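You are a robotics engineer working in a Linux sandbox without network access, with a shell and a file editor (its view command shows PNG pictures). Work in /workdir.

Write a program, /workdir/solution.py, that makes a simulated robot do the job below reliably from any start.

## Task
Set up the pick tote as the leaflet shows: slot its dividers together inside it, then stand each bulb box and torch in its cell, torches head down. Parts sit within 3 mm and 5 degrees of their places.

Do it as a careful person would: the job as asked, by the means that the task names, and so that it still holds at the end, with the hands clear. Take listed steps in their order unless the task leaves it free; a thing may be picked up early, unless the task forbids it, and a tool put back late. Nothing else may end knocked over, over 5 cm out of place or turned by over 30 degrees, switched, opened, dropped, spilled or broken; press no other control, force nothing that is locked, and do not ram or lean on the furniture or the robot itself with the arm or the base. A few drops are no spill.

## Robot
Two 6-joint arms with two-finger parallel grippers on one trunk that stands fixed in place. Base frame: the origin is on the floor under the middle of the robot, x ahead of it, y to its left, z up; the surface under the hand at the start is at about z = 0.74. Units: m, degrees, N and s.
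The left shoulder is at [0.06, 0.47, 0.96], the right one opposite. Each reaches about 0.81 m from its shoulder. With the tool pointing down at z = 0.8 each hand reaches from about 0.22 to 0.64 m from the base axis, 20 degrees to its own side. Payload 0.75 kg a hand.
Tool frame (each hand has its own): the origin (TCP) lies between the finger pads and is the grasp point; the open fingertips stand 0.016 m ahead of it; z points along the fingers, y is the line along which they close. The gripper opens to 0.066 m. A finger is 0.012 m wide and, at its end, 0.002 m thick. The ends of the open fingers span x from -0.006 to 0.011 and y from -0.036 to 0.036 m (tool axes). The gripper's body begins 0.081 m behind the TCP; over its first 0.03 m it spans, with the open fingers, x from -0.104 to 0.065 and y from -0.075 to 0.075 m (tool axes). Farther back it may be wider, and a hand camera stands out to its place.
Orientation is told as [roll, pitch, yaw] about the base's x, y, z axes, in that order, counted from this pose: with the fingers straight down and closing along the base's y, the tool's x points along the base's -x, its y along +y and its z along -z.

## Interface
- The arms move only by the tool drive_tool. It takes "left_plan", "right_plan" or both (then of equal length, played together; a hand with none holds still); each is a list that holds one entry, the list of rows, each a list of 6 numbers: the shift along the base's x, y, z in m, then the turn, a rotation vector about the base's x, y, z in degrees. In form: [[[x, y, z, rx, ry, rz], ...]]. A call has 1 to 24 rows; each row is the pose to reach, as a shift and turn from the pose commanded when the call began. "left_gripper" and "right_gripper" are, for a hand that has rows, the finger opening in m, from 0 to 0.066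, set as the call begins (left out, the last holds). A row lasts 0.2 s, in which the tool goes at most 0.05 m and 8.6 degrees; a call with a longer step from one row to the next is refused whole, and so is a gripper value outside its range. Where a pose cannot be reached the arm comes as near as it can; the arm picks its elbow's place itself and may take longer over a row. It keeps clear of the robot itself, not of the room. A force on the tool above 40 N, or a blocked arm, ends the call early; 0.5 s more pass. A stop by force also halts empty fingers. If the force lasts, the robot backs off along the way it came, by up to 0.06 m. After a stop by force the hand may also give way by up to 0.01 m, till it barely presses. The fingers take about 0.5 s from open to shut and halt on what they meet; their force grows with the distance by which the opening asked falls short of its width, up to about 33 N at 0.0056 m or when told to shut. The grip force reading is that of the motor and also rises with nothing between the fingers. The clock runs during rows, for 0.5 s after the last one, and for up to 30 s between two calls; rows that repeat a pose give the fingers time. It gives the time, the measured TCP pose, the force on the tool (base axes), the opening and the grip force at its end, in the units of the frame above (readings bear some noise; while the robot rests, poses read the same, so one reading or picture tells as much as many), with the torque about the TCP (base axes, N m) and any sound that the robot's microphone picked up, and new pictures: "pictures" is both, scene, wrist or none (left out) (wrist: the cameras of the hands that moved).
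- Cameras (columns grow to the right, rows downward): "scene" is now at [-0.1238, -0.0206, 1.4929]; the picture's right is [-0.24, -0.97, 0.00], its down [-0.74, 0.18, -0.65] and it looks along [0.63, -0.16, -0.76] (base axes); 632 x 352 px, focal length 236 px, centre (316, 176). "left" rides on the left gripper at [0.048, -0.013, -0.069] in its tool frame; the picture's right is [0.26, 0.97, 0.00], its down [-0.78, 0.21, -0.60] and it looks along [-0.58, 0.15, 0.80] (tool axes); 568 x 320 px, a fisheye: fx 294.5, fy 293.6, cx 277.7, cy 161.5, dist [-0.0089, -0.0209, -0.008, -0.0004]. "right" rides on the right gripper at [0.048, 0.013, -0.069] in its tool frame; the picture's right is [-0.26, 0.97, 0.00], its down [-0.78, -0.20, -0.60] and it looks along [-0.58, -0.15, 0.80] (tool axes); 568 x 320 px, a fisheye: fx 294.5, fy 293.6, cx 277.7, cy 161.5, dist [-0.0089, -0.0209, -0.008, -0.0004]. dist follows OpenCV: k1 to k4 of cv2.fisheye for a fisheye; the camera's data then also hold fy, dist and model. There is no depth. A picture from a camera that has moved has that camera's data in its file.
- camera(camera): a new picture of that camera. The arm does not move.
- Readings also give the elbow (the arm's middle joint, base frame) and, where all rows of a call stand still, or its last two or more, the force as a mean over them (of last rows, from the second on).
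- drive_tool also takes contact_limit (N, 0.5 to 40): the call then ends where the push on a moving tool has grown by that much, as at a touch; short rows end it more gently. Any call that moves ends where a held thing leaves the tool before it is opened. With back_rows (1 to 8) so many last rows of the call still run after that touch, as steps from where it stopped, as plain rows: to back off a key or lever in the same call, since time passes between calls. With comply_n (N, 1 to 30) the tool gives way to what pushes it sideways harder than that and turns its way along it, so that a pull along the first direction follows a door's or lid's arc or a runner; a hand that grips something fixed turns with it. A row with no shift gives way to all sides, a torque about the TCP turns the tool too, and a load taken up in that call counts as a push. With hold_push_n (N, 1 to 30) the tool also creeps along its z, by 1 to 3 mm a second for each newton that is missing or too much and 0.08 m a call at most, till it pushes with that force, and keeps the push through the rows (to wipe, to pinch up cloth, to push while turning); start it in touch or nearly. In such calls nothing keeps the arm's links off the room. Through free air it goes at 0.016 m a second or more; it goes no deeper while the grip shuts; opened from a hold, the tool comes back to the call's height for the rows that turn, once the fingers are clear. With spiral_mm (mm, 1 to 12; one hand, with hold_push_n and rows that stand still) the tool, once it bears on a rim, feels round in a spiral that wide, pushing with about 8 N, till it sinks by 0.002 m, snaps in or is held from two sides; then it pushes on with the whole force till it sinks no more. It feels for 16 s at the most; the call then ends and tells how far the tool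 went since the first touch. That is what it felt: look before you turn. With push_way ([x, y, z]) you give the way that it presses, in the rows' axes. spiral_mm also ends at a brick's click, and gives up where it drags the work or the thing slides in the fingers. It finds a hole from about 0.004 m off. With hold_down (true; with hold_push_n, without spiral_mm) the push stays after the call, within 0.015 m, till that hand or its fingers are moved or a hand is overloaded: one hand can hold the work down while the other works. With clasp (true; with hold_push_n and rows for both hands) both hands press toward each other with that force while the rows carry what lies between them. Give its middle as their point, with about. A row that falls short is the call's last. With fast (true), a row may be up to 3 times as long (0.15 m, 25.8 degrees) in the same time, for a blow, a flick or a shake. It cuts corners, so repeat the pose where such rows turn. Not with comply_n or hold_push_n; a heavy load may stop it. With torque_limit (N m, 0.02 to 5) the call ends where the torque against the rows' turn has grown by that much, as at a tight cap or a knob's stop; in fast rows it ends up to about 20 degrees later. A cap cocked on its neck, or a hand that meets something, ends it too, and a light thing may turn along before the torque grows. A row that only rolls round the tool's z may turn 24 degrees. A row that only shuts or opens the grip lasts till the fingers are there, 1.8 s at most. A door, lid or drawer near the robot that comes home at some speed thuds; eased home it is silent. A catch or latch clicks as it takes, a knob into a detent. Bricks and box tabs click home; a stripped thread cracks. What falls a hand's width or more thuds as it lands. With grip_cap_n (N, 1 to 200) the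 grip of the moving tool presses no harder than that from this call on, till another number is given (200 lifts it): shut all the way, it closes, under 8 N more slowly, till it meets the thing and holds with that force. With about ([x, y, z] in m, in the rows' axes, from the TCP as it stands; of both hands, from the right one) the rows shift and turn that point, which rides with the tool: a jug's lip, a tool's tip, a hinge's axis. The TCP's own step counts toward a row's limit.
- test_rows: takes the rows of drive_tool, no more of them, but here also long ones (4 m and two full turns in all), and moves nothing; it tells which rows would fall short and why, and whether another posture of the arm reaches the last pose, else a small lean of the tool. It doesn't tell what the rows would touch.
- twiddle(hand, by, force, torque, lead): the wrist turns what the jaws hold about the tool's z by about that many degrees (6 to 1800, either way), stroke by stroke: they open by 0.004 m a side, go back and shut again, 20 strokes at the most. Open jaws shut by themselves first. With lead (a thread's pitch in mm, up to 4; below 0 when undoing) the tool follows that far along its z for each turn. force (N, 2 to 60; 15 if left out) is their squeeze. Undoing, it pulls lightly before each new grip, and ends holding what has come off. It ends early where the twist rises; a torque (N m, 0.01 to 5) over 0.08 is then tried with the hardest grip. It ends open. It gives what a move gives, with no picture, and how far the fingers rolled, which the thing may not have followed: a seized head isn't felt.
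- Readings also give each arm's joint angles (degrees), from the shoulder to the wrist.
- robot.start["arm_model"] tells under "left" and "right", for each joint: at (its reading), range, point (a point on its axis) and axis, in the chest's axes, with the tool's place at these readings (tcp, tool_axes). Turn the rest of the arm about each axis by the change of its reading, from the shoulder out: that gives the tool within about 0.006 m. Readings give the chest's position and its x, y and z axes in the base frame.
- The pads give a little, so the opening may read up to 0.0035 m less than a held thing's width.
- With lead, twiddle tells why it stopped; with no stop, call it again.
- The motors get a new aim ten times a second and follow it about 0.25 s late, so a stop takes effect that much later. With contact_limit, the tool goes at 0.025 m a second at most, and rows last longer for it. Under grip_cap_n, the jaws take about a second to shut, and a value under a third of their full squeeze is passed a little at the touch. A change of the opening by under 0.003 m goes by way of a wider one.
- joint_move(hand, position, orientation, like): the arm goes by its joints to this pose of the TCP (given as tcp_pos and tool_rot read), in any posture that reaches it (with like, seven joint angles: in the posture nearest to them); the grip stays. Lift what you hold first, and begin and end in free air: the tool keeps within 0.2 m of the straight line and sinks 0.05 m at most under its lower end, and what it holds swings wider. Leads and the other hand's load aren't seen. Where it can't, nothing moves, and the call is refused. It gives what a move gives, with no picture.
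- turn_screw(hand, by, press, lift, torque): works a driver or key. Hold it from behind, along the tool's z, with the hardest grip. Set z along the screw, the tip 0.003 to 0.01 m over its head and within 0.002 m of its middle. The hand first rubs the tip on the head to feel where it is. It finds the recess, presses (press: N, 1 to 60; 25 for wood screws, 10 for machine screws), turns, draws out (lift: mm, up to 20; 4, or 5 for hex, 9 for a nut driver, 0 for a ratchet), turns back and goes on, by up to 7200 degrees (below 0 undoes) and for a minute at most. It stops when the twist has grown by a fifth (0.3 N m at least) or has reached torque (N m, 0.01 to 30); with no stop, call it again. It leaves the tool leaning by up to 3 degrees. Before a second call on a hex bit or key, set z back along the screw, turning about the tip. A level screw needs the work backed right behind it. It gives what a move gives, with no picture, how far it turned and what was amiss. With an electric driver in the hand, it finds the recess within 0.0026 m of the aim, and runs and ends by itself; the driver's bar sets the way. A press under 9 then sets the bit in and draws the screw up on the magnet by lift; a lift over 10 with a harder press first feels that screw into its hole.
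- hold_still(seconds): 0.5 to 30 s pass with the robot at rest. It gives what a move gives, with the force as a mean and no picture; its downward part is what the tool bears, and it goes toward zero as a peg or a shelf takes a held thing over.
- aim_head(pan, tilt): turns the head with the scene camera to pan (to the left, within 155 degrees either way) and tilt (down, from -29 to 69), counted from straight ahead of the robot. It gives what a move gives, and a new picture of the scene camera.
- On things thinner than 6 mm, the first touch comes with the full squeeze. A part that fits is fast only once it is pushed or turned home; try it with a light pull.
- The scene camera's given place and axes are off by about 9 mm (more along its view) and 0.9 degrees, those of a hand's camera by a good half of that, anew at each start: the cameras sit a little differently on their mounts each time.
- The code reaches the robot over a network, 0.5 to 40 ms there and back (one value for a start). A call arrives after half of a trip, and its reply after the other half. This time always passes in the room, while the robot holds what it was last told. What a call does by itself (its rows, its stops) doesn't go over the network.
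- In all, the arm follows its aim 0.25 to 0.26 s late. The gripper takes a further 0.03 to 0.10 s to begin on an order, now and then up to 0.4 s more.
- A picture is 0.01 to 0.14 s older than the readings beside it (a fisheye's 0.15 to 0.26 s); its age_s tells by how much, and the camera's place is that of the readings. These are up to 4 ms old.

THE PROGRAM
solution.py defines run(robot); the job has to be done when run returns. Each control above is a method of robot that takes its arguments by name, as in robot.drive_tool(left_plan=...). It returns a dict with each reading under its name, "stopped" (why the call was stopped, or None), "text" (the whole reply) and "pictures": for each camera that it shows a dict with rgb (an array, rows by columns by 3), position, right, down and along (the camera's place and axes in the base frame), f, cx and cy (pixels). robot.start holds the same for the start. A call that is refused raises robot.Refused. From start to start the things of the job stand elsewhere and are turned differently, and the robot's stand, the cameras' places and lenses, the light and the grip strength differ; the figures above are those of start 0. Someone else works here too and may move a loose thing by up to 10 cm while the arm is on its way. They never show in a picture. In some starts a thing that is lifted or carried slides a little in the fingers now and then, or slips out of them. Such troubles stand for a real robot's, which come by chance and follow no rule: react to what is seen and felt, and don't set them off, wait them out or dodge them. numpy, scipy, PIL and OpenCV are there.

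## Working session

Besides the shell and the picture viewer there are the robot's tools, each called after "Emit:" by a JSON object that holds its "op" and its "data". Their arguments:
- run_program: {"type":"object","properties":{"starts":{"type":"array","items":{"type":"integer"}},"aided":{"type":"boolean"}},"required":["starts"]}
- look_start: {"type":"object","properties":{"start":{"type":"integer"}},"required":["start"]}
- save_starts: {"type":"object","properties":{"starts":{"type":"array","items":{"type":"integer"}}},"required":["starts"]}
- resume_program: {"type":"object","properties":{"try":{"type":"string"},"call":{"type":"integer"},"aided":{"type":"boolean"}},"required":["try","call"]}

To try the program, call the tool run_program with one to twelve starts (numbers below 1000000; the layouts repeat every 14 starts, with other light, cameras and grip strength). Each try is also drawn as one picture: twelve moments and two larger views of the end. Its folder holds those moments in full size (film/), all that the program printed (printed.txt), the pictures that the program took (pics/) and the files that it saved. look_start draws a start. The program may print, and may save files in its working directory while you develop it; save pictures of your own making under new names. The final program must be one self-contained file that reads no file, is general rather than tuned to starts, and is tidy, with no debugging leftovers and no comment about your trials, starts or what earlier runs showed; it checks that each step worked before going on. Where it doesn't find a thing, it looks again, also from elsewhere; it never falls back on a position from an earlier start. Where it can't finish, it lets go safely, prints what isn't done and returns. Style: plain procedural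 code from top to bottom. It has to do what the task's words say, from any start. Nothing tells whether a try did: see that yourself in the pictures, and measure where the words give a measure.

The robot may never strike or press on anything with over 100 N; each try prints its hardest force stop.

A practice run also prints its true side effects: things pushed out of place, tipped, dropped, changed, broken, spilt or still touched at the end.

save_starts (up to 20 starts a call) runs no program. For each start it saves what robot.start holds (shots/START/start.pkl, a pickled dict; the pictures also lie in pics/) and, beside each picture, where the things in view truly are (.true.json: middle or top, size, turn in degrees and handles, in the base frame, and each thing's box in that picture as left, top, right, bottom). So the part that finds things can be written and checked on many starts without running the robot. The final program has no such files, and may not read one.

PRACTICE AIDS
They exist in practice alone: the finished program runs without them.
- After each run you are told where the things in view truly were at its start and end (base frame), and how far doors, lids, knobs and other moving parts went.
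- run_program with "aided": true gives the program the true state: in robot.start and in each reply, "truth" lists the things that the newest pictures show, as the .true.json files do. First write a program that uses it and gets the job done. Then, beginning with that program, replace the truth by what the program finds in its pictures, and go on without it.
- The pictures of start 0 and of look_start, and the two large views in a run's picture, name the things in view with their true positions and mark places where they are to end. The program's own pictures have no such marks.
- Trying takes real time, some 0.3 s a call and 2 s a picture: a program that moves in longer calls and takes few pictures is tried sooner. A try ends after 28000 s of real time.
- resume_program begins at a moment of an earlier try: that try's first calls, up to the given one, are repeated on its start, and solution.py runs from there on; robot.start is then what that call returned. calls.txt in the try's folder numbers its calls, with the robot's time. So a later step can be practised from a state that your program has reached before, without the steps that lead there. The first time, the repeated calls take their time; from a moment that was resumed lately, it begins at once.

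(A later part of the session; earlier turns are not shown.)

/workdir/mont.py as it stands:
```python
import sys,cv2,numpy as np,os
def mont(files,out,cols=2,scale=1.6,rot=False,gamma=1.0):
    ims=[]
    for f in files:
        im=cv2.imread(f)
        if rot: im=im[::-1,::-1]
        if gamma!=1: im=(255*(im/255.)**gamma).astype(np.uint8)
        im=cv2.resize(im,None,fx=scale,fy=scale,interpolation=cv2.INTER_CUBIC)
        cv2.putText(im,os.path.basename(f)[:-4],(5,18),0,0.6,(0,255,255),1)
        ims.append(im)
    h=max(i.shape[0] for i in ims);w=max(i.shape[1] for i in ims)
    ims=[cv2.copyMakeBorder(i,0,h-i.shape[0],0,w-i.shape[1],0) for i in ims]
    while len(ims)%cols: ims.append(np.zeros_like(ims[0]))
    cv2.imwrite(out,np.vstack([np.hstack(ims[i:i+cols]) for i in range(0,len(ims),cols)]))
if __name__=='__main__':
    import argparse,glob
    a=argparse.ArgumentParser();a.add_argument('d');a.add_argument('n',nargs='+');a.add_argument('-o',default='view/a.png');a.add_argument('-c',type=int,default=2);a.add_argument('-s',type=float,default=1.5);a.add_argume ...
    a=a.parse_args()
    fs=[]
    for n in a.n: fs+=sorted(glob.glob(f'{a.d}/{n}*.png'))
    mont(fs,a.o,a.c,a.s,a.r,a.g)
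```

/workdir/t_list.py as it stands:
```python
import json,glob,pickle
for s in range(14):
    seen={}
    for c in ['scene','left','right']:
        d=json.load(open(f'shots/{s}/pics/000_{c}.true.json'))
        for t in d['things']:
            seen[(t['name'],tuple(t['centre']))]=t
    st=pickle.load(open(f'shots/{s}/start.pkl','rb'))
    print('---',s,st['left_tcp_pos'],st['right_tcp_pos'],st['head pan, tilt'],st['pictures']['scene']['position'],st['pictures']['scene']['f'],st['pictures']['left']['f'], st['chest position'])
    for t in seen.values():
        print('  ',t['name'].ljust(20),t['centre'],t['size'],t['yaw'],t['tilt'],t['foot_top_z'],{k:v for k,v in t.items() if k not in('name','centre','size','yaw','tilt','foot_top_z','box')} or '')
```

View /workdir/view/a.png

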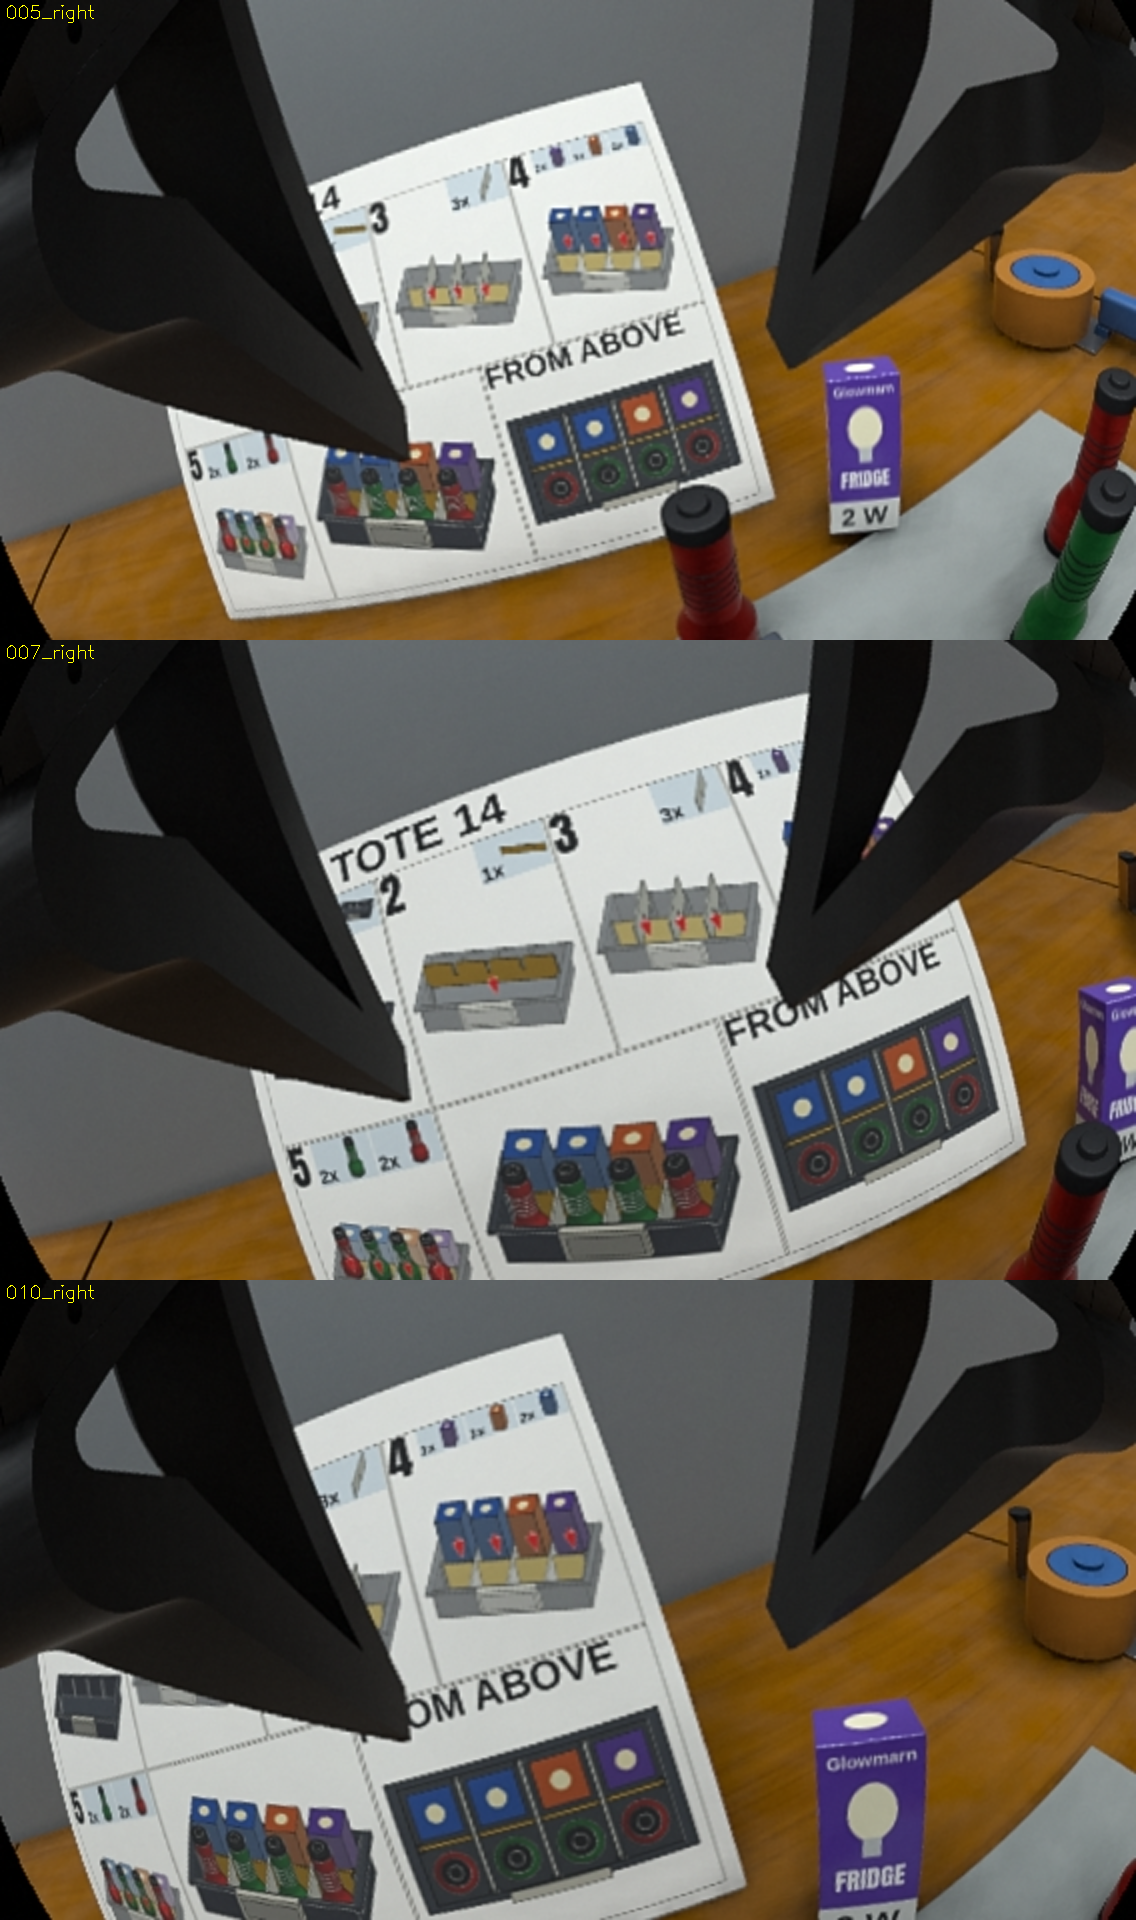

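View /workdir/view/b.png

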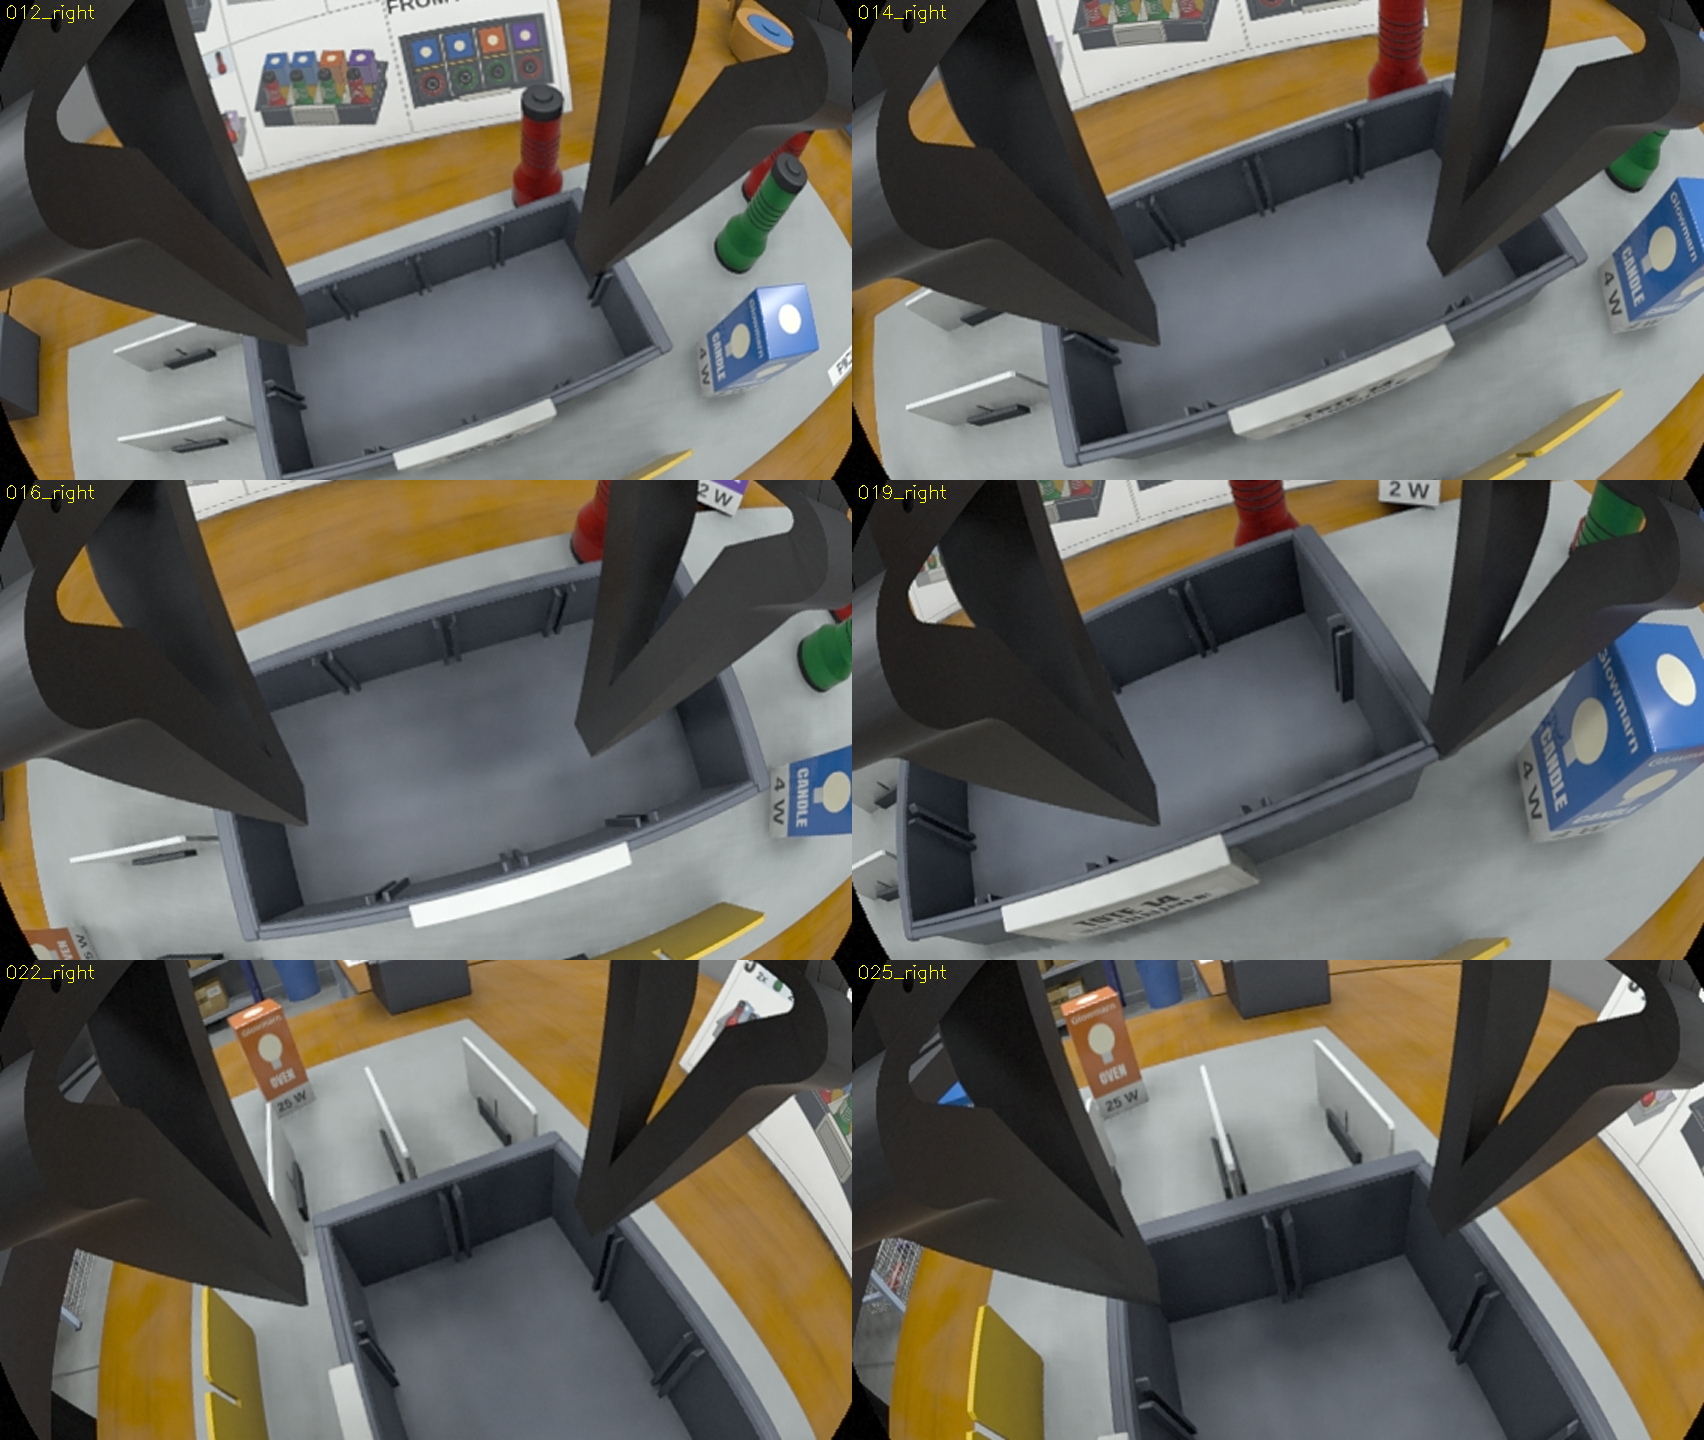

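View /workdir/view/c.png

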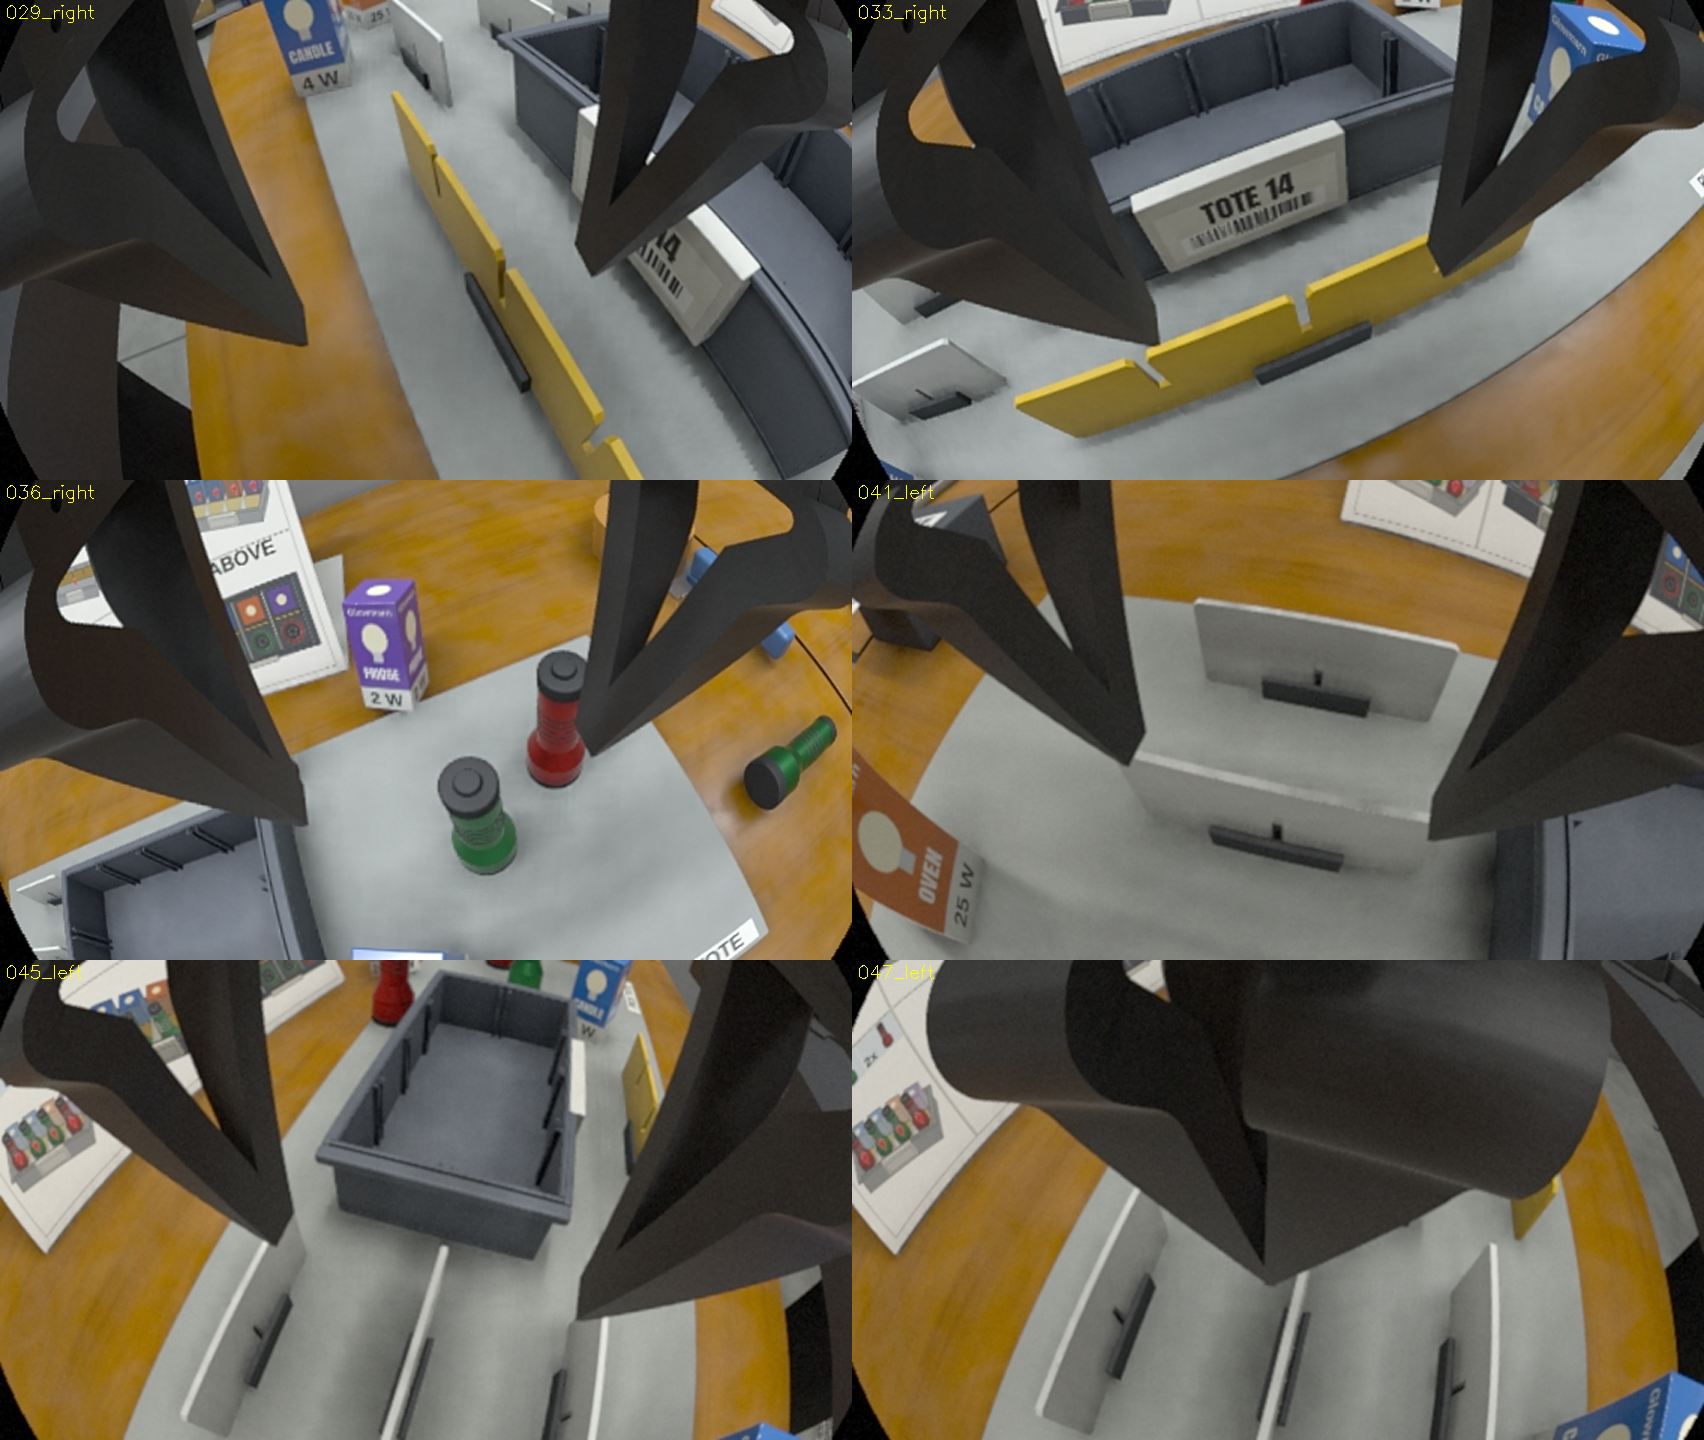

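```bash
cd /workdir; mkdir -p src
python3 - <<'E'
import pickle,numpy as np
from scipy.spatial.transform import Rotation as Rot
from scipy.optimize import least_squares
log=pickle.load(open('runs/003_start0/log.pkl','rb'))
print([ (t,list(r.keys())) for t,r in log[3:5]])
R0=np.diag([-1.,1,-1])
def rmat(rpy): return Rot.from_euler('xyz',rpy,degrees=True).as_matrix()@R0
Rx=lambda a:Rot.from_euler('x',a,degrees=True).as_matrix()
Ry=lambda a:Rot.from_euler('y',a,degrees=True).as_matrix()
Rz=lambda a:Rot.from_euler('z',a,degrees=True).as_matrix()
def fk(h,q,P):
    s=1 if h=='right' else -1
    R=Rz(s*q[0]); p=np.array([0.06,-s*0.47,0.96+P[6]])
    R=R@Ry(q[1]); p=p+R@[P[0],0,P[1]]
    R=R@Ry(q[3]); p=p+R@[0,0,P[2]]
    R=R@Rz(s*q[4])@Ry(q[5])@Rz(s*q[6]); p=p+R@[P[4],P[5],P[3]]
    return p,R
P=[0.05955,0.3,0.3,0.1997,0,0,0]
D=[(h,r[h+'_joint angles'],r[h+'_tcp_pos'],r[h+'_tool_rot']) for t,r in log if 'left_tcp_pos' in r for h in('left','right')]
f=lambda P:np.concatenate([fk(h,q,P)[0]-p for h,q,p,_ in D])
s=least_squares(f,P);print(s.x,np.abs(s.fun).max(),s.fun.std(),f(P).std())
for h,q,p,rpy in D[::5]:
    pp,R=fk(h,q,P); print(h,q,np.round((pp-p)*1000,1),np.round(Rot.from_matrix(R@rmat(rpy).T).as_rotvec(degrees=True),2))
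# camera in tool frame
st=None
for t,r in log:
    if 'left_tcp_pos' in r: st=r
    for h,pc in r['pictures'].items():
        if h=='scene':continue
        R=rmat(st[h+'_tool_rot']); C=np.array([pc['right'],pc['down'],pc['along']]).T
        print(h,np.round(R.T@(pc['position']-st[h+'_tcp_pos']),4),np.round(Rot.from_matrix(R.T@C).as_euler('ZYZ',degrees=True),2),pc['age_s'])
E
```

```text
[('go', ['stopped', 'text', 'time_s', 'left_tcp_pos', 'left_tool_rot', 'left_contact_force', 'left_moment', 'left_grip_width', 'left_gripper_force', 'left_joint angles', 'left_elbow', 'right_tcp_pos', 'right_tool_rot', 'right_contact_force', 'right_moment', 'right_grip_width', 'right_gripper_force', 'right_joint angles', 'right_elbow', "right joints allow a turn about the tool's z of", 'chest position', 'chest axes', 'head pan, tilt', 'truth', 'pictures']), ('pic', ['stopped', 'text', 'taken', 'truth', 'pictures'])]
[ 5.95904589e-02  3.00123052e-01  2.99958918e-01  1.99478943e-01
 -1.53267286e-04 -1.89579839e-06 -4.05065360e-04] 0.0006117592808457667 0.00022615206368638017 0.0002482416394126595
left [26.3, -16.6, 0.0, 108.5, 0.5, 87.9, 26.3] [ 0.1 -0.1  0.5] [-0.04  0.04 -0.08]
right [26.8, -17.0, 0.0, 109.3, 0.1, 87.4, 26.7] [-0.  -0.1  0.1] [ 0.02  0.08 -0.  ]
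left [26.2, -16.8, 0.0, 108.9, 0.6, 87.9, 26.1] [-0.1  0.2 -0.3] [ 0.06  0.06 -0.08]
right [47.1, 40.5, 0.0, 63.9, 0.0, 74.9, 47.6] [ 0.2 -0.7 -0.3] [-0.08  0.03 -0.  ]
left [26.2, -16.9, 0.0, 109.0, 0.6, 87.9, 26.1] [-0.3 -0.2 -0.1] [ 0.06  0.06 -0.08]
right [47.9, 71.2, 0.0, 16.3, -0.1, 94.0, -42.7] [-0.1  0.2  0.6] [ 0.03 -0.06  0.11]
left [26.1, -17.0, 0.0, 109.1, 0.6, 87.9, 26.1] [-0.   0.3  0. ] [0.06 0.06 0.02]
right [55.8, 25.8, 0.0, 77.0, -0.3, 78.1, 56.0] [-0.6  0.2 -0.2] [-0.01  0.06  0.16]
left [42.0, 41.0, 0.0, 70.7, -0.3, 67.9, 42.2] [-0.   0.2 -0.2] [ 0.04  0.02 -0.01]
right [20.8, 8.0, 0.0, 99.3, 1.3, 72.3, 20.3] [-0.2 -0.4  0.4] [0.   0.06 0.01]
right [ 0.0475  0.0128 -0.0689] [-165.3    36.72  -89.9 ] 0.21
right [ 0.0483  0.013  -0.0679] [-165.11   36.66  -90.06] 0.206
right [ 0.0487  0.0121 -0.0688] [-165.25   36.53  -90.  ] 0.225
right [ 0.0475  0.0126 -0.0691] [-165.24   36.58  -89.94] 0.211
right [ 0.0474  0.0123 -0.0687] [-165.16   36.67  -90.02] 0.229
right [ 0.0472  0.0125 -0.0683] [-165.16   36.68  -90.08] 0.224
right [ 0.048   0.0121 -0.0694] [-165.36   36.76  -89.78] 0.219
right [ 0.0477  0.0122 -0.0688] [-165.3    36.55  -89.93] 0.22
right [ 0.0483  0.0125 -0.0679] [-165.24   36.59  -89.99] 0.204
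right [ 0.0487  0.0131 -0.0695] [-165.17   36.64  -90.04] 0.227
right [ 0.0485  0.0128 -0.0678] [-165.21   36.53  -89.98] 0.221
right [ 0.0476  0.0123 -0.0686] [-165.17   36.73  -89.99] 0.221
right [ 0.0475  0.012  -0.0688] [-165.34   36.68  -89.9 ] 0.22
left [ 0.0473 -0.0123 -0.0689] [165.02  36.76 -89.92] 0.242
left [ 0.0472 -0.0128 -0.0685] [165.17  36.72 -90.09] 0.214
left [ 0.048  -0.0122 -0.0689] [165.16  36.66 -89.94] 0.215
left [ 0.0482 -0.0123 -0.0685] [165.09  36.59 -89.95] 0.242
```

```bash
cd /workdir; cat > src/kin0.py <<'E'
import numpy as np, pickle, time, os
from scipy.spatial.transform import Rotation as Rot
R0=np.diag([-1.,1,-1])
def rmat(rpy): return Rot.from_euler('xyz',rpy,degrees=True).as_matrix()@R0
def rpy_of(R): return Rot.from_matrix(R@R0).as_euler('xyz',degrees=True)
def Rx(a):
    c,s=np.cos(np.radians(a)),np.sin(np.radians(a)); return np.array([[1,0,0],[0,c,-s],[0,s,c]])
def Ry(a):
    c,s=np.cos(np.radians(a)),np.sin(np.radians(a)); return np.array([[c,0,s],[0,1,0],[-s,0,c]])
def Rz(a):
    c,s=np.cos(np.radians(a)),np.sin(np.radians(a)); return np.array([[c,-s,0],[s,c,0],[0,0,1]])
SG={'left':-1,'right':1}
L1=np.hypot(0.05955,0.3);A1=np.degrees(np.arctan2(0.05955,0.3));L2=0.3;L3=0.1997
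def shoulder(h): return np.array([0.06,-SG[h]*0.47,0.96])
def qread(r,h):
    q=np.array(r[h+'_joint angles'])[[0,1,3,4,5,6]]; q[[0,3,5]]*=SG[h]; return q
def fk(h,q):
    R=Rz(q[0])@Ry(q[1]); p=shoulder(h)+R@[0.05955,0,0.3]
    R=R@Ry(q[2]); p=p+R@[0,0,L2]
    R=R@Rz(q[3])@Ry(q[4])@Rz(q[5]); return p+R@[0,0,L3],R
def ik(h,p,R):
    w=np.array(p)-L3*R[:,2]-shoulder(h); d=np.linalg.norm(w)
    c=(d*d-L1*L1-L2*L2)/(2*L1*L2)
    if abs(c)>1: return None
    e=np.arccos(c); q0=np.degrees(np.arctan2(w[1],w[0]))
    a=np.arctan2(np.hypot(w[0],w[1]),w[2])-np.arctan2(L2*np.sin(e),L1+L2*c)
    q1=np.degrees(a)-A1; q2=np.degrees(e)+A1
    M=(Rz(q0)@Ry(q1+q2)).T@R
    return np.array([q0,q1,q2,np.degrees(np.arctan2(M[1,2],M[0,2])),np.degrees(np.arccos(M[2,2])),np.degrees(np.arctan2(M[2,1],-M[2,0]))])
class Drv:
    def __init__(s,robot):
        s.r=robot;s.st=robot.start;s.cmd={};s.q={};s.log=[]
    def home(s,h,p,rpy):
        s.st=s.r.joint_move(hand=h,position=list(p),orientation=list(rpy)); s.cmd[h]=(np.array(p,float),rmat(rpy)); s.q[h]=ik(h,*s.cmd[h]); s.note('home',h)
    def note(s,tag,h,**k):
        s.log.append(dict(tag=tag,h=h,qc=s.q[h].copy(),r=s.st,**k))
    def rows(s,h,qs,tag='m',**k):
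        p0,Rr=s.cmd[h]; rows=[]
        for q in qs:
            p,R=fk(h,q); rows.append([float(v) for v in np.r_[p-p0,Rot.from_matrix(R@Rr.T).as_rotvec(degrees=True)]])
        s.st=s.r.drive_tool(**{h+'_plan':[rows]},**k); s.cmd[h]=(p,R); s.q[h]=np.array(q); s.note(tag,h)
        if s.st['stopped']: print('STOP',s.st['stopped'])
        return s.st
    def moveq(s,h,q,hold=0,tag='m',v=0.035,**k):
        q0=s.q[h]; n=1
        while True:
            P=[fk(h,q0+(q-q0)*i/n) for i in range(n+1)]
            if all(np.linalg.norm(a[0]-b[0])<v and Rot.from_matrix(a[1]@b[1].T).magnitude()<0.14 for a,b in zip(P,P[1:])): break
            n+=1
        qs=[q0+(q-q0)*i/n for i in range(1,n+1)]+[q]*hold
        while len(qs)>24: s.rows(h,qs[:24]); qs=qs[24:]
        return s.rows(h,qs,tag,**k)
    def move(s,h,p,rpy,**k): return s.moveq(h,ik(h,p,rmat(rpy)),**k)
    def save(s): pickle.dump(s.log,open('log.pkl','wb'))
E
cat src/kin0.py > solution.py; cat >> solution.py <<'E'
def run(robot):
    d=Drv(robot)
    d.home('left',[0.3,0.35,1.0],[0,0,0]); d.home('right',[0.3,-0.35,1.0],[0,0,0])
    for h,p,rpy in [('right',[0.3,-0.35,1.0],[0,0,0]),('right',[0.47,-0.05,0.95],[15,-15,30]),('left',[0.45,0.12,0.95],[-20,0,-90])]:
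        d.move(h,p,rpy); q=d.q[h].copy()
        seq=list(np.arange(0.25,2.6,0.25))+list(np.arange(2.25,-2.6,-0.25))+list(np.arange(-2.25,0.1,0.25))
        for a in seq: d.rows(h,[q+a],tag='hy')
        for i in range(3): d.st=robot.hold_still(seconds=2); d.note('hold',h)
        d.move(h,[0.3,-SG[h]*0.35,1.0],[0,0,0])
    d.save()
E
```

```text
(no output)
```

Emit:
{"op": "run_program", "data": {"starts": [0,2]}}

```text
start 0: the program ran to its end; ended at 132 s after 137 calls; force stops 0; side effects: none; picture: runs/004_start0/film.png
truly, at the start (base frame, m): long divider middle [0.343, -0.08, 0.774], turned -90.0 degrees; short divider middle [0.383, 0.125, 0.774], turned -90.0 degrees; short divider middle [0.458, 0.125, 0.774], turned -90.0 degrees; short divider middle [0.533, 0.125, 0.774], turned -90.0 degrees; candle bulb box middle [0.379, -0.261, 0.796], turned 159.0 degrees; candle bulb box middle [0.32, 0.166, 0.796], turned -107.0 degrees; oven bulb box middle [0.385, 0.263, 0.796], turned -165.0 degrees; fridge bulb box middle [0.618, -0.317, 0.792], turned -123.0 degrees; red pocket torch middle [0.491, -0.394, 0.805], turned 166.0 degrees; green pocket torch middle [0.455, -0.326, 0.805], turned -179.0 degrees; green pocket torch middle [0.397, -0.579, 0.757], turned 155.0 degrees; red pocket torch middle [0.569, -0.191, 0.805], turned -176.0 degrees; pick tote middle [0.466, -0.08, 0.777], turned -90.0 degrees; tote kit board middle [0.443, -0.08, 0.751], turned -90.0 degrees
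truly, at the end (base frame, m): long divider middle [0.343, -0.08, 0.774], turned -90.0 degrees; short divider middle [0.383, 0.125, 0.774], turned -90.0 degrees; short divider middle [0.458, 0.125, 0.774], turned -90.0 degrees; short divider middle [0.533, 0.125, 0.774], turned -90.0 degrees; candle bulb box middle [0.379, -0.261, 0.796], turned 159.0 degrees; candle bulb box middle [0.32, 0.166, 0.796], turned -107.0 degrees; oven bulb box middle [0.385, 0.263, 0.796], turned -165.0 degrees; fridge bulb box middle [0.618, -0.317, 0.792], turned -123.0 degrees; red pocket torch middle [0.491, -0.394, 0.805], turned 166.0 degrees; green pocket torch middle [0.455, -0.326, 0.805], turned -179.0 degrees; green pocket torch middle [0.397, -0.579, 0.757], turned 155.0 degrees; red pocket torch middle [0.569, -0.191, 0.805], turned -176.0 degrees; shipping label middle [0.543, 0.465, 0.815], turned -90.0 degrees; label feeder middle [0.569, 0.465, 0.777], turned -90.0 degrees; pick tote middle [0.466, -0.08, 0.777], turned -90.0 degrees; tote kit board middle [0.443, -0.08, 0.751], turned -90.0 degrees

start 2: the program ran to its end; ended at 130 s after 137 calls; force stops 0; side effects: none; picture: runs/004_start2/film.png
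truly, at the start (base frame, m): long divider middle [0.343, 0.02, 0.774], turned -90.0 degrees; short divider middle [0.383, 0.225, 0.774], turned -90.0 degrees; short divider middle [0.458, 0.225, 0.774], turned -90.0 degrees; short divider middle [0.533, 0.225, 0.774], turned -90.0 degrees; candle bulb box middle [0.464, -0.467, 0.761], turned 98.0 degrees; candle bulb box middle [0.466, 0.491, 0.761], turned -50.0 degrees; oven bulb box middle [0.324, 0.314, 0.796], turned 2.0 degrees; fridge bulb box middle [0.453, -0.284, 0.796], turned 155.0 degrees; red pocket torch middle [0.303, -0.279, 0.805], turned 180.0 degrees; green pocket torch middle [0.383, -0.292, 0.805], turned -21.0 degrees; green pocket torch middle [0.617, -0.265, 0.796], turned 102.0 degrees; red pocket torch middle [0.626, -0.123, 0.796], turned 93.0 degrees; pick tote middle [0.465, 0.02, 0.777], turned -90.0 degrees; tote kit board middle [0.443, 0.02, 0.751], turned -90.0 degrees; shipping label middle [0.543, 0.565, 0.815], turned -90.0 degrees
truly, at the end (base frame, m): long divider middle [0.343, 0.02, 0.774], turned -90.0 degrees; short divider middle [0.383, 0.225, 0.774], turned -90.0 degrees; short divider middle [0.458, 0.225, 0.774], turned -90.0 degrees; short divider middle [0.533, 0.225, 0.774], turned -90.0 degrees; candle bulb box middle [0.464, -0.467, 0.761], turned 98.0 degrees; candle bulb box middle [0.466, 0.491, 0.761], turned -50.0 degrees; oven bulb box middle [0.324, 0.314, 0.796], turned 2.0 degrees; fridge bulb box middle [0.453, -0.284, 0.796], turned 155.0 degrees; red pocket torch middle [0.303, -0.279, 0.805], turned 180.0 degrees; green pocket torch middle [0.383, -0.292, 0.805], turned -21.0 degrees; green pocket torch middle [0.617, -0.265, 0.796],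 turned 102.0 degrees; red pocket torch middle [0.626, -0.123, 0.796], turned 93.0 degrees; shipping label middle [0.543, 0.565, 0.815], turned -90.0 degrees; label feeder middle [0.569, 0.565, 0.777], turned -90.0 degrees; pick tote middle [0.465, 0.02, 0.777], turned -90.0 degrees; tote kit board middle [0.443, 0.02, 0.751], turned -90.0 degrees
```

```bash
cd /workdir; python3 -c "import matplotlib; print(matplotlib.__version__)"; python3 -c "import numba" ; which gcc; python3 - <<'E'
import sys; sys.path.insert(0,'src')
from kin0 import *
np.set_printoptions(precision=2,suppress=True,linewidth=150)
log=pickle.load(open('runs/004_start0/log.pkl','rb'))
k=0
for e in log:
    if e['tag']=='hy':
        k+=1
        if k%2: continue
    print(e['tag'],e['h'][0],e['qc'][0].round(2),qread(e['r'],e['h'])-e['qc'],e['r'][e['h']+'_contact_force'])
E
```

```text
home l -26.57 [-0.13  1.02  0.03 -0.1   0.15  0.17] [4.1, -2.5, 1.4]
home r 26.57 [ 0.33  0.92 -0.07 -0.1   0.15 -0.07] [3.1, 2.9, 1.8]
m r 26.57 [ 0.33  0.92  0.13 -0.1   0.05 -0.07] [4.1, 3.2, 0.5]
hy r 27.07 [-0.27  0.42  0.13 -0.3  -0.15 -0.27] [2.0, 1.6, 1.0]
hy r 27.57 [-0.17  0.02  0.03 -0.4  -0.15 -0.17] [2.0, 0.1, 1.8]
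hy r 28.07 [-0.27  0.02  0.23 -0.1  -0.15 -0.27] [0.9, -0.1, 1.6]
hy r 28.57 [-0.27  0.12  0.13 -0.2  -0.15 -0.47] [1.9, -0.4, 1.8]
hy r 29.07 [-0.27  0.12  0.13 -0.2  -0.15 -0.37] [1.0, -0.3, 1.1]
hy r 28.57 [ 0.23  0.72  0.63 -0.2   0.15  0.13] [1.0, 0.0, -0.9]
hy r 28.07 [0.43 0.82 1.03 0.   0.15 0.23] [-1.0, 1.2, -2.7]
hy r 27.57 [0.43 1.02 0.73 0.   0.25 0.23] [-0.6, 0.2, -2.7]
hy r 27.07 [0.33 0.92 0.93 0.   0.25 0.23] [-0.6, 0.9, -2.7]
hy r 26.57 [0.43 0.82 1.03 0.   0.15 0.33] [-0.4, 0.9, -3.2]
hy r 26.07 [0.33 0.92 0.93 0.1  0.35 0.13] [-1.7, 1.1, -2.7]
hy r 25.57 [0.33 0.92 0.93 0.1  0.25 0.13] [-1.7, 0.7, -2.9]
hy r 25.07 [0.33 0.72 1.13 0.2  0.25 0.13] [-0.7, 0.8, -3.0]
hy r 24.57 [0.43 1.02 0.73 0.1  0.45 0.03] [0.8, 0.9, -1.2]
hy r 24.07 [0.33 0.82 1.03 0.1  0.05 0.13] [-1.1, 1.1, -1.5]
hy r 24.57 [-0.17  0.22  0.53 -0.2  -0.05 -0.27] [-0.7, -0.6, -0.4]
hy r 25.07 [-0.47  0.02  0.13 -0.2   0.05 -0.57] [0.9, -0.8, 2.3]
hy r 25.57 [-0.27  0.02  0.13 -0.3  -0.15 -0.47] [1.4, -1.1, 1.7]
hy r 26.07 [-0.57  0.12  0.13 -0.2   0.05 -0.77] [1.0, -0.3, 1.4]
hy r 26.57 [-0.27  0.02  0.23 -0.4  -0.15 -0.47] [0.7, -0.8, 2.1]
hold r 26.57 [-0.27  0.02  0.33 -0.4  -0.15 -0.37] [0.8, -0.9, 1.8]
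hold r 26.57 [-0.27  0.02  0.43 -0.4  -0.15 -0.37] [1.2, -1.2, 1.2]
hold r 26.57 [-0.17  0.12  0.43 -0.4  -0.15 -0.37] [-0.5, -0.9, 0.5]
m r 26.57 [-0.17  0.22  0.43 -0.2  -0.05 -0.37] [-0.9, -1.6, 0.6]
m r 41.74 [-0.34  0.18  1.84 -0.27 -0.04  0.15] [-7.0, -5.6, -1.1]
hy r 42.24 [-0.34  0.68  0.64 -0.37  0.26 -0.35] [-5.2, -4.9, -0.3]
hy r 42.74 [-0.34  0.38  0.54 -0.37 -0.24 -0.45] [1.6, 1.1, 3.6]
hy r 43.24 [-0.24  0.38  0.64 -0.47 -0.24 -0.05] [2.2, 1.2, 1.9]
hy r 43.74 [-0.34  0.58  0.44 -0.27  0.06 -0.25] [-3.9, -2.8, 1.3]
hy r 44.24 [-0.44  0.38  0.34 -0.37 -0.24 -0.25] [0.1, 0.9, 2.4]
hy r 43.74 [ 0.16  1.08  0.84 -0.07 -0.04  0.25] [-0.3, -0.7, 0.1]
hy r 43.24 [ 0.36  1.58  0.74 -0.17  0.36  0.45] [-3.4, -3.5, -2.8]
hy r 42.74 [ 0.46  2.08  0.54 -0.27  0.56  0.35] [-1.2, -0.8, -3.2]
hy r 42.24 [0.36 2.18 0.84 0.03 0.26 0.15] [1.7, 2.3, -2.6]
hy r 41.74 [ 0.36  2.28  0.54 -0.27  0.56  0.25] [1.7, 1.1, -3.3]
hy r 41.24 [ 0.36  2.08  0.84 -0.07  0.26  0.05] [2.3, 3.0, -2.3]
hy r 40.74 [ 0.36  2.08  0.94 -0.07  0.36  0.15] [0.0, 0.2, -2.9]
hy r 40.24 [0.26 2.38 0.44 0.13 0.76 0.25] [0.6, 1.0, -3.2]
hy r 39.74 [ 0.36  2.18  0.74 -0.27  0.46  0.45] [0.0, 0.1, -3.7]
hy r 39.24 [0.26 2.28 0.64 0.03 0.36 0.05] [3.2, 3.7, -1.0]
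hy r 39.74 [-0.24  1.68  0.04 -0.27  0.36 -0.45] [5.1, 3.3, 0.1]
hy r 40.24 [-0.34  1.18 -0.06 -0.37  0.26 -0.35] [3.7, 2.2, 1.4]
hy r 40.74 [-0.34  0.68  0.14 -0.37  0.06 -0.25] [1.8, -0.7, 1.9]
hy r 41.24 [-0.44  0.38  0.54 -0.07 -0.24 -0.35] [0.8, 1.2, 2.7]
hy r 41.74 [-0.34  0.48  0.24 -0.47  0.06 -0.55] [1.0, 0.3, 1.9]
hold r 41.74 [-0.24  0.68  0.34 -0.27  0.16 -0.45] [-3.1, -3.3, 0.9]
hold r 41.74 [-0.24  0.68  0.34 -0.27  0.16 -0.45] [-3.7, -3.6, 0.9]
hold r 41.74 [-0.24  0.68  0.34 -0.27  0.16 -0.45] [-2.7, -2.8, 0.3]
m r 26.57 [ 0.43  1.12 -0.07  0.   -0.15 -0.47] [3.9, 2.0, 1.0]
m l -37.37 [ 0.07  0.35  1.37  0.32 -0.29 -0.32] [-9.7, 7.2, -1.4]
hy l -36.87 [-0.23  0.75  0.57  0.02  0.01 -0.12] [-9.2, 6.9, -1.3]
hy l -36.37 [-0.23  0.95  0.07  0.02  0.11 -0.12] [1.1, -1.0, 1.2]
hy l -35.87 [-0.13  0.55  1.07  0.02 -0.69 -0.12] [-1.4, -0.2, -0.2]
hy l -35.37 [-0.13  0.65  0.87 -0.08 -0.49 -0.22] [-3.4, 2.1, 0.1]
hy l -34.87 [-0.13  0.45  1.37 -0.18 -0.69 -0.22] [5.4, -4.2, 2.0]
hy l -35.37 [ 0.17  1.35 -0.13  0.32  0.21  0.18] [5.6, -3.5, 0.7]
hy l -35.87 [ 0.17  1.85 -0.13  0.32  0.31  0.08] [4.3, -2.5, -0.2]
hy l -36.37 [ 0.27  1.45  1.77  0.22 -0.89  0.38] [12.3, -7.6, -1.5]
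hy l -36.87 [0.37 1.85 0.17 0.12 0.01 0.18] [8.2, -5.5, 0.3]
hy l -37.37 [ 0.17  2.05  0.77  0.32 -0.29  0.28] [4.2, -2.8, -1.6]
hy l -37.87 [ 0.17  1.85  0.97  0.22 -0.59 -0.22] [10.1, -8.1, 1.0]
hy l -38.37 [ 0.17  2.35 -0.73  0.32  0.61 -0.02] [6.2, -4.9, -0.3]
hy l -38.87 [ 0.17  2.45 -0.73  0.32  0.81  0.18] [0.6, -0.6, -1.6]
hy l -39.37 [0.27 2.35 0.07 0.02 0.21 0.08] [2.7, -2.0, -2.0]
hy l -39.87 [ 0.17  1.75 -0.73  0.32  0.81 -0.12] [-6.4, 4.7, -1.3]
hy l -39.37 [-0.23  1.65 -1.23  0.02  1.11 -0.12] [-5.8, 5.0, -1.1]
hy l -38.87 [-0.33  0.85  1.77  0.42 -0.59 -0.02] [-4.7, 3.3, -2.4]
hy l -38.37 [-0.13  1.35  1.07 -0.08 -0.19 -0.02] [-4.7, 3.2, -3.0]
hy l -37.87 [-0.23  0.75  1.37  0.12 -0.79 -0.02] [6.2, -4.4, 1.7]
hy l -37.37 [-0.33  0.45  0.97  0.32 -0.29 -0.02] [-1.5, 1.1, 0.5]
hold l -37.37 [-0.33  0.55  0.87  0.32 -0.19 -0.02] [-6.1, 4.3, -1.1]
hold l -37.37 [-0.33  0.55  0.87  0.32 -0.19 -0.02] [-5.9, 3.8, -1.0]
hold l -37.37 [-0.33  0.55  0.87  0.32 -0.19 -0.02] [-5.9, 3.7, 0.6]
m l -26.57 [-0.23  1.32 -0.37 -0.    0.35  0.27] [4.4, -2.0, 1.9]Traceback (most recent call last):
  File "<string>", line 1, in <module>
    import matplotlib; print(matplotlib.__version__)
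    ^^^^^^^^^^^^^^^^^
ModuleNotFoundError: No module named 'matplotlib'
Traceback (most recent call last):
  File "<string>", line 1, in <module>
    import numba
ModuleNotFoundError: No module named 'numba'
which: no gcc in (/usr/local/sbin:/usr/local/bin:/usr/sbin:/usr/bin:/sbin:/bin)
```

```bash
cd /workdir; cat src/kin0.py > solution.py; cat >> solution.py <<'E'
def run(robot):
    d=Drv(robot); rng=np.random.default_rng(1)
    tr={t['name']:t for t in robot.start['truth']}
    b=np.array(tr['tote kit board']['centre']); T=np.array([b[0]+0.025,b[1],0.78])
    d.log.append(dict(tag='start',r=robot.start))
    d.home('left',[0.25,0.4,1.05],[0,0,0]); d.home('right',[0.25,-0.4,1.05],[0,0,0])
    d.st=robot.aim_head(pan=float(np.degrees(np.arctan2(b[1],b[0]+0.12))),tilt=50); d.note('head','left')
    for h in ('right','left'):
        n=0; poses=[]
        while len(poses)<26:
            yaw=rng.uniform(-130,130) if len(poses)%2 else SG[h]*90+rng.uniform(-15,15)
            tilt=rng.uniform(0,45); az=np.degrees(np.arctan2(T[1]-shoulder(h)[1],T[0]-0.06))+rng.uniform(-70,70)
            R=Rz(az)@Ry(-tilt)@Rz(-az)@rmat([0,0,yaw])
            look=R@np.array([-0.42,0.11*(-SG[h]),0.9]); dist=rng.uniform(0.17,0.27)
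            if look[2]>-0.6: continue
            p=T+rng.uniform(-0.03,0.03,3)*[1,1.5,0]-dist*look-R@[0.048,0.013*SG[h],-0.069]
            q=ik(h,p,R)
            if q is None or p[2]<0.9 or q[2]<25 or q[4]<25 or q[4]>118 or abs(q[5])>165 or abs(q[3])>100 or p[0]>T[0]+0.08: continue
            if (p+R@[-0.104,0,-0.081])[2]<0.9: continue
            poses.append(q)
        poses.sort(key=lambda q:q[5])
        for q in poses:
            p0=fk(h,d.q[h])[0]
            d.moveq(h,q,hold=1,tag='pic',pictures='wrist')
        d.move(h,[0.25,-SG[h]*0.4,1.05],[0,0,0])
    d.save()
E
```

```text
(no output)
```

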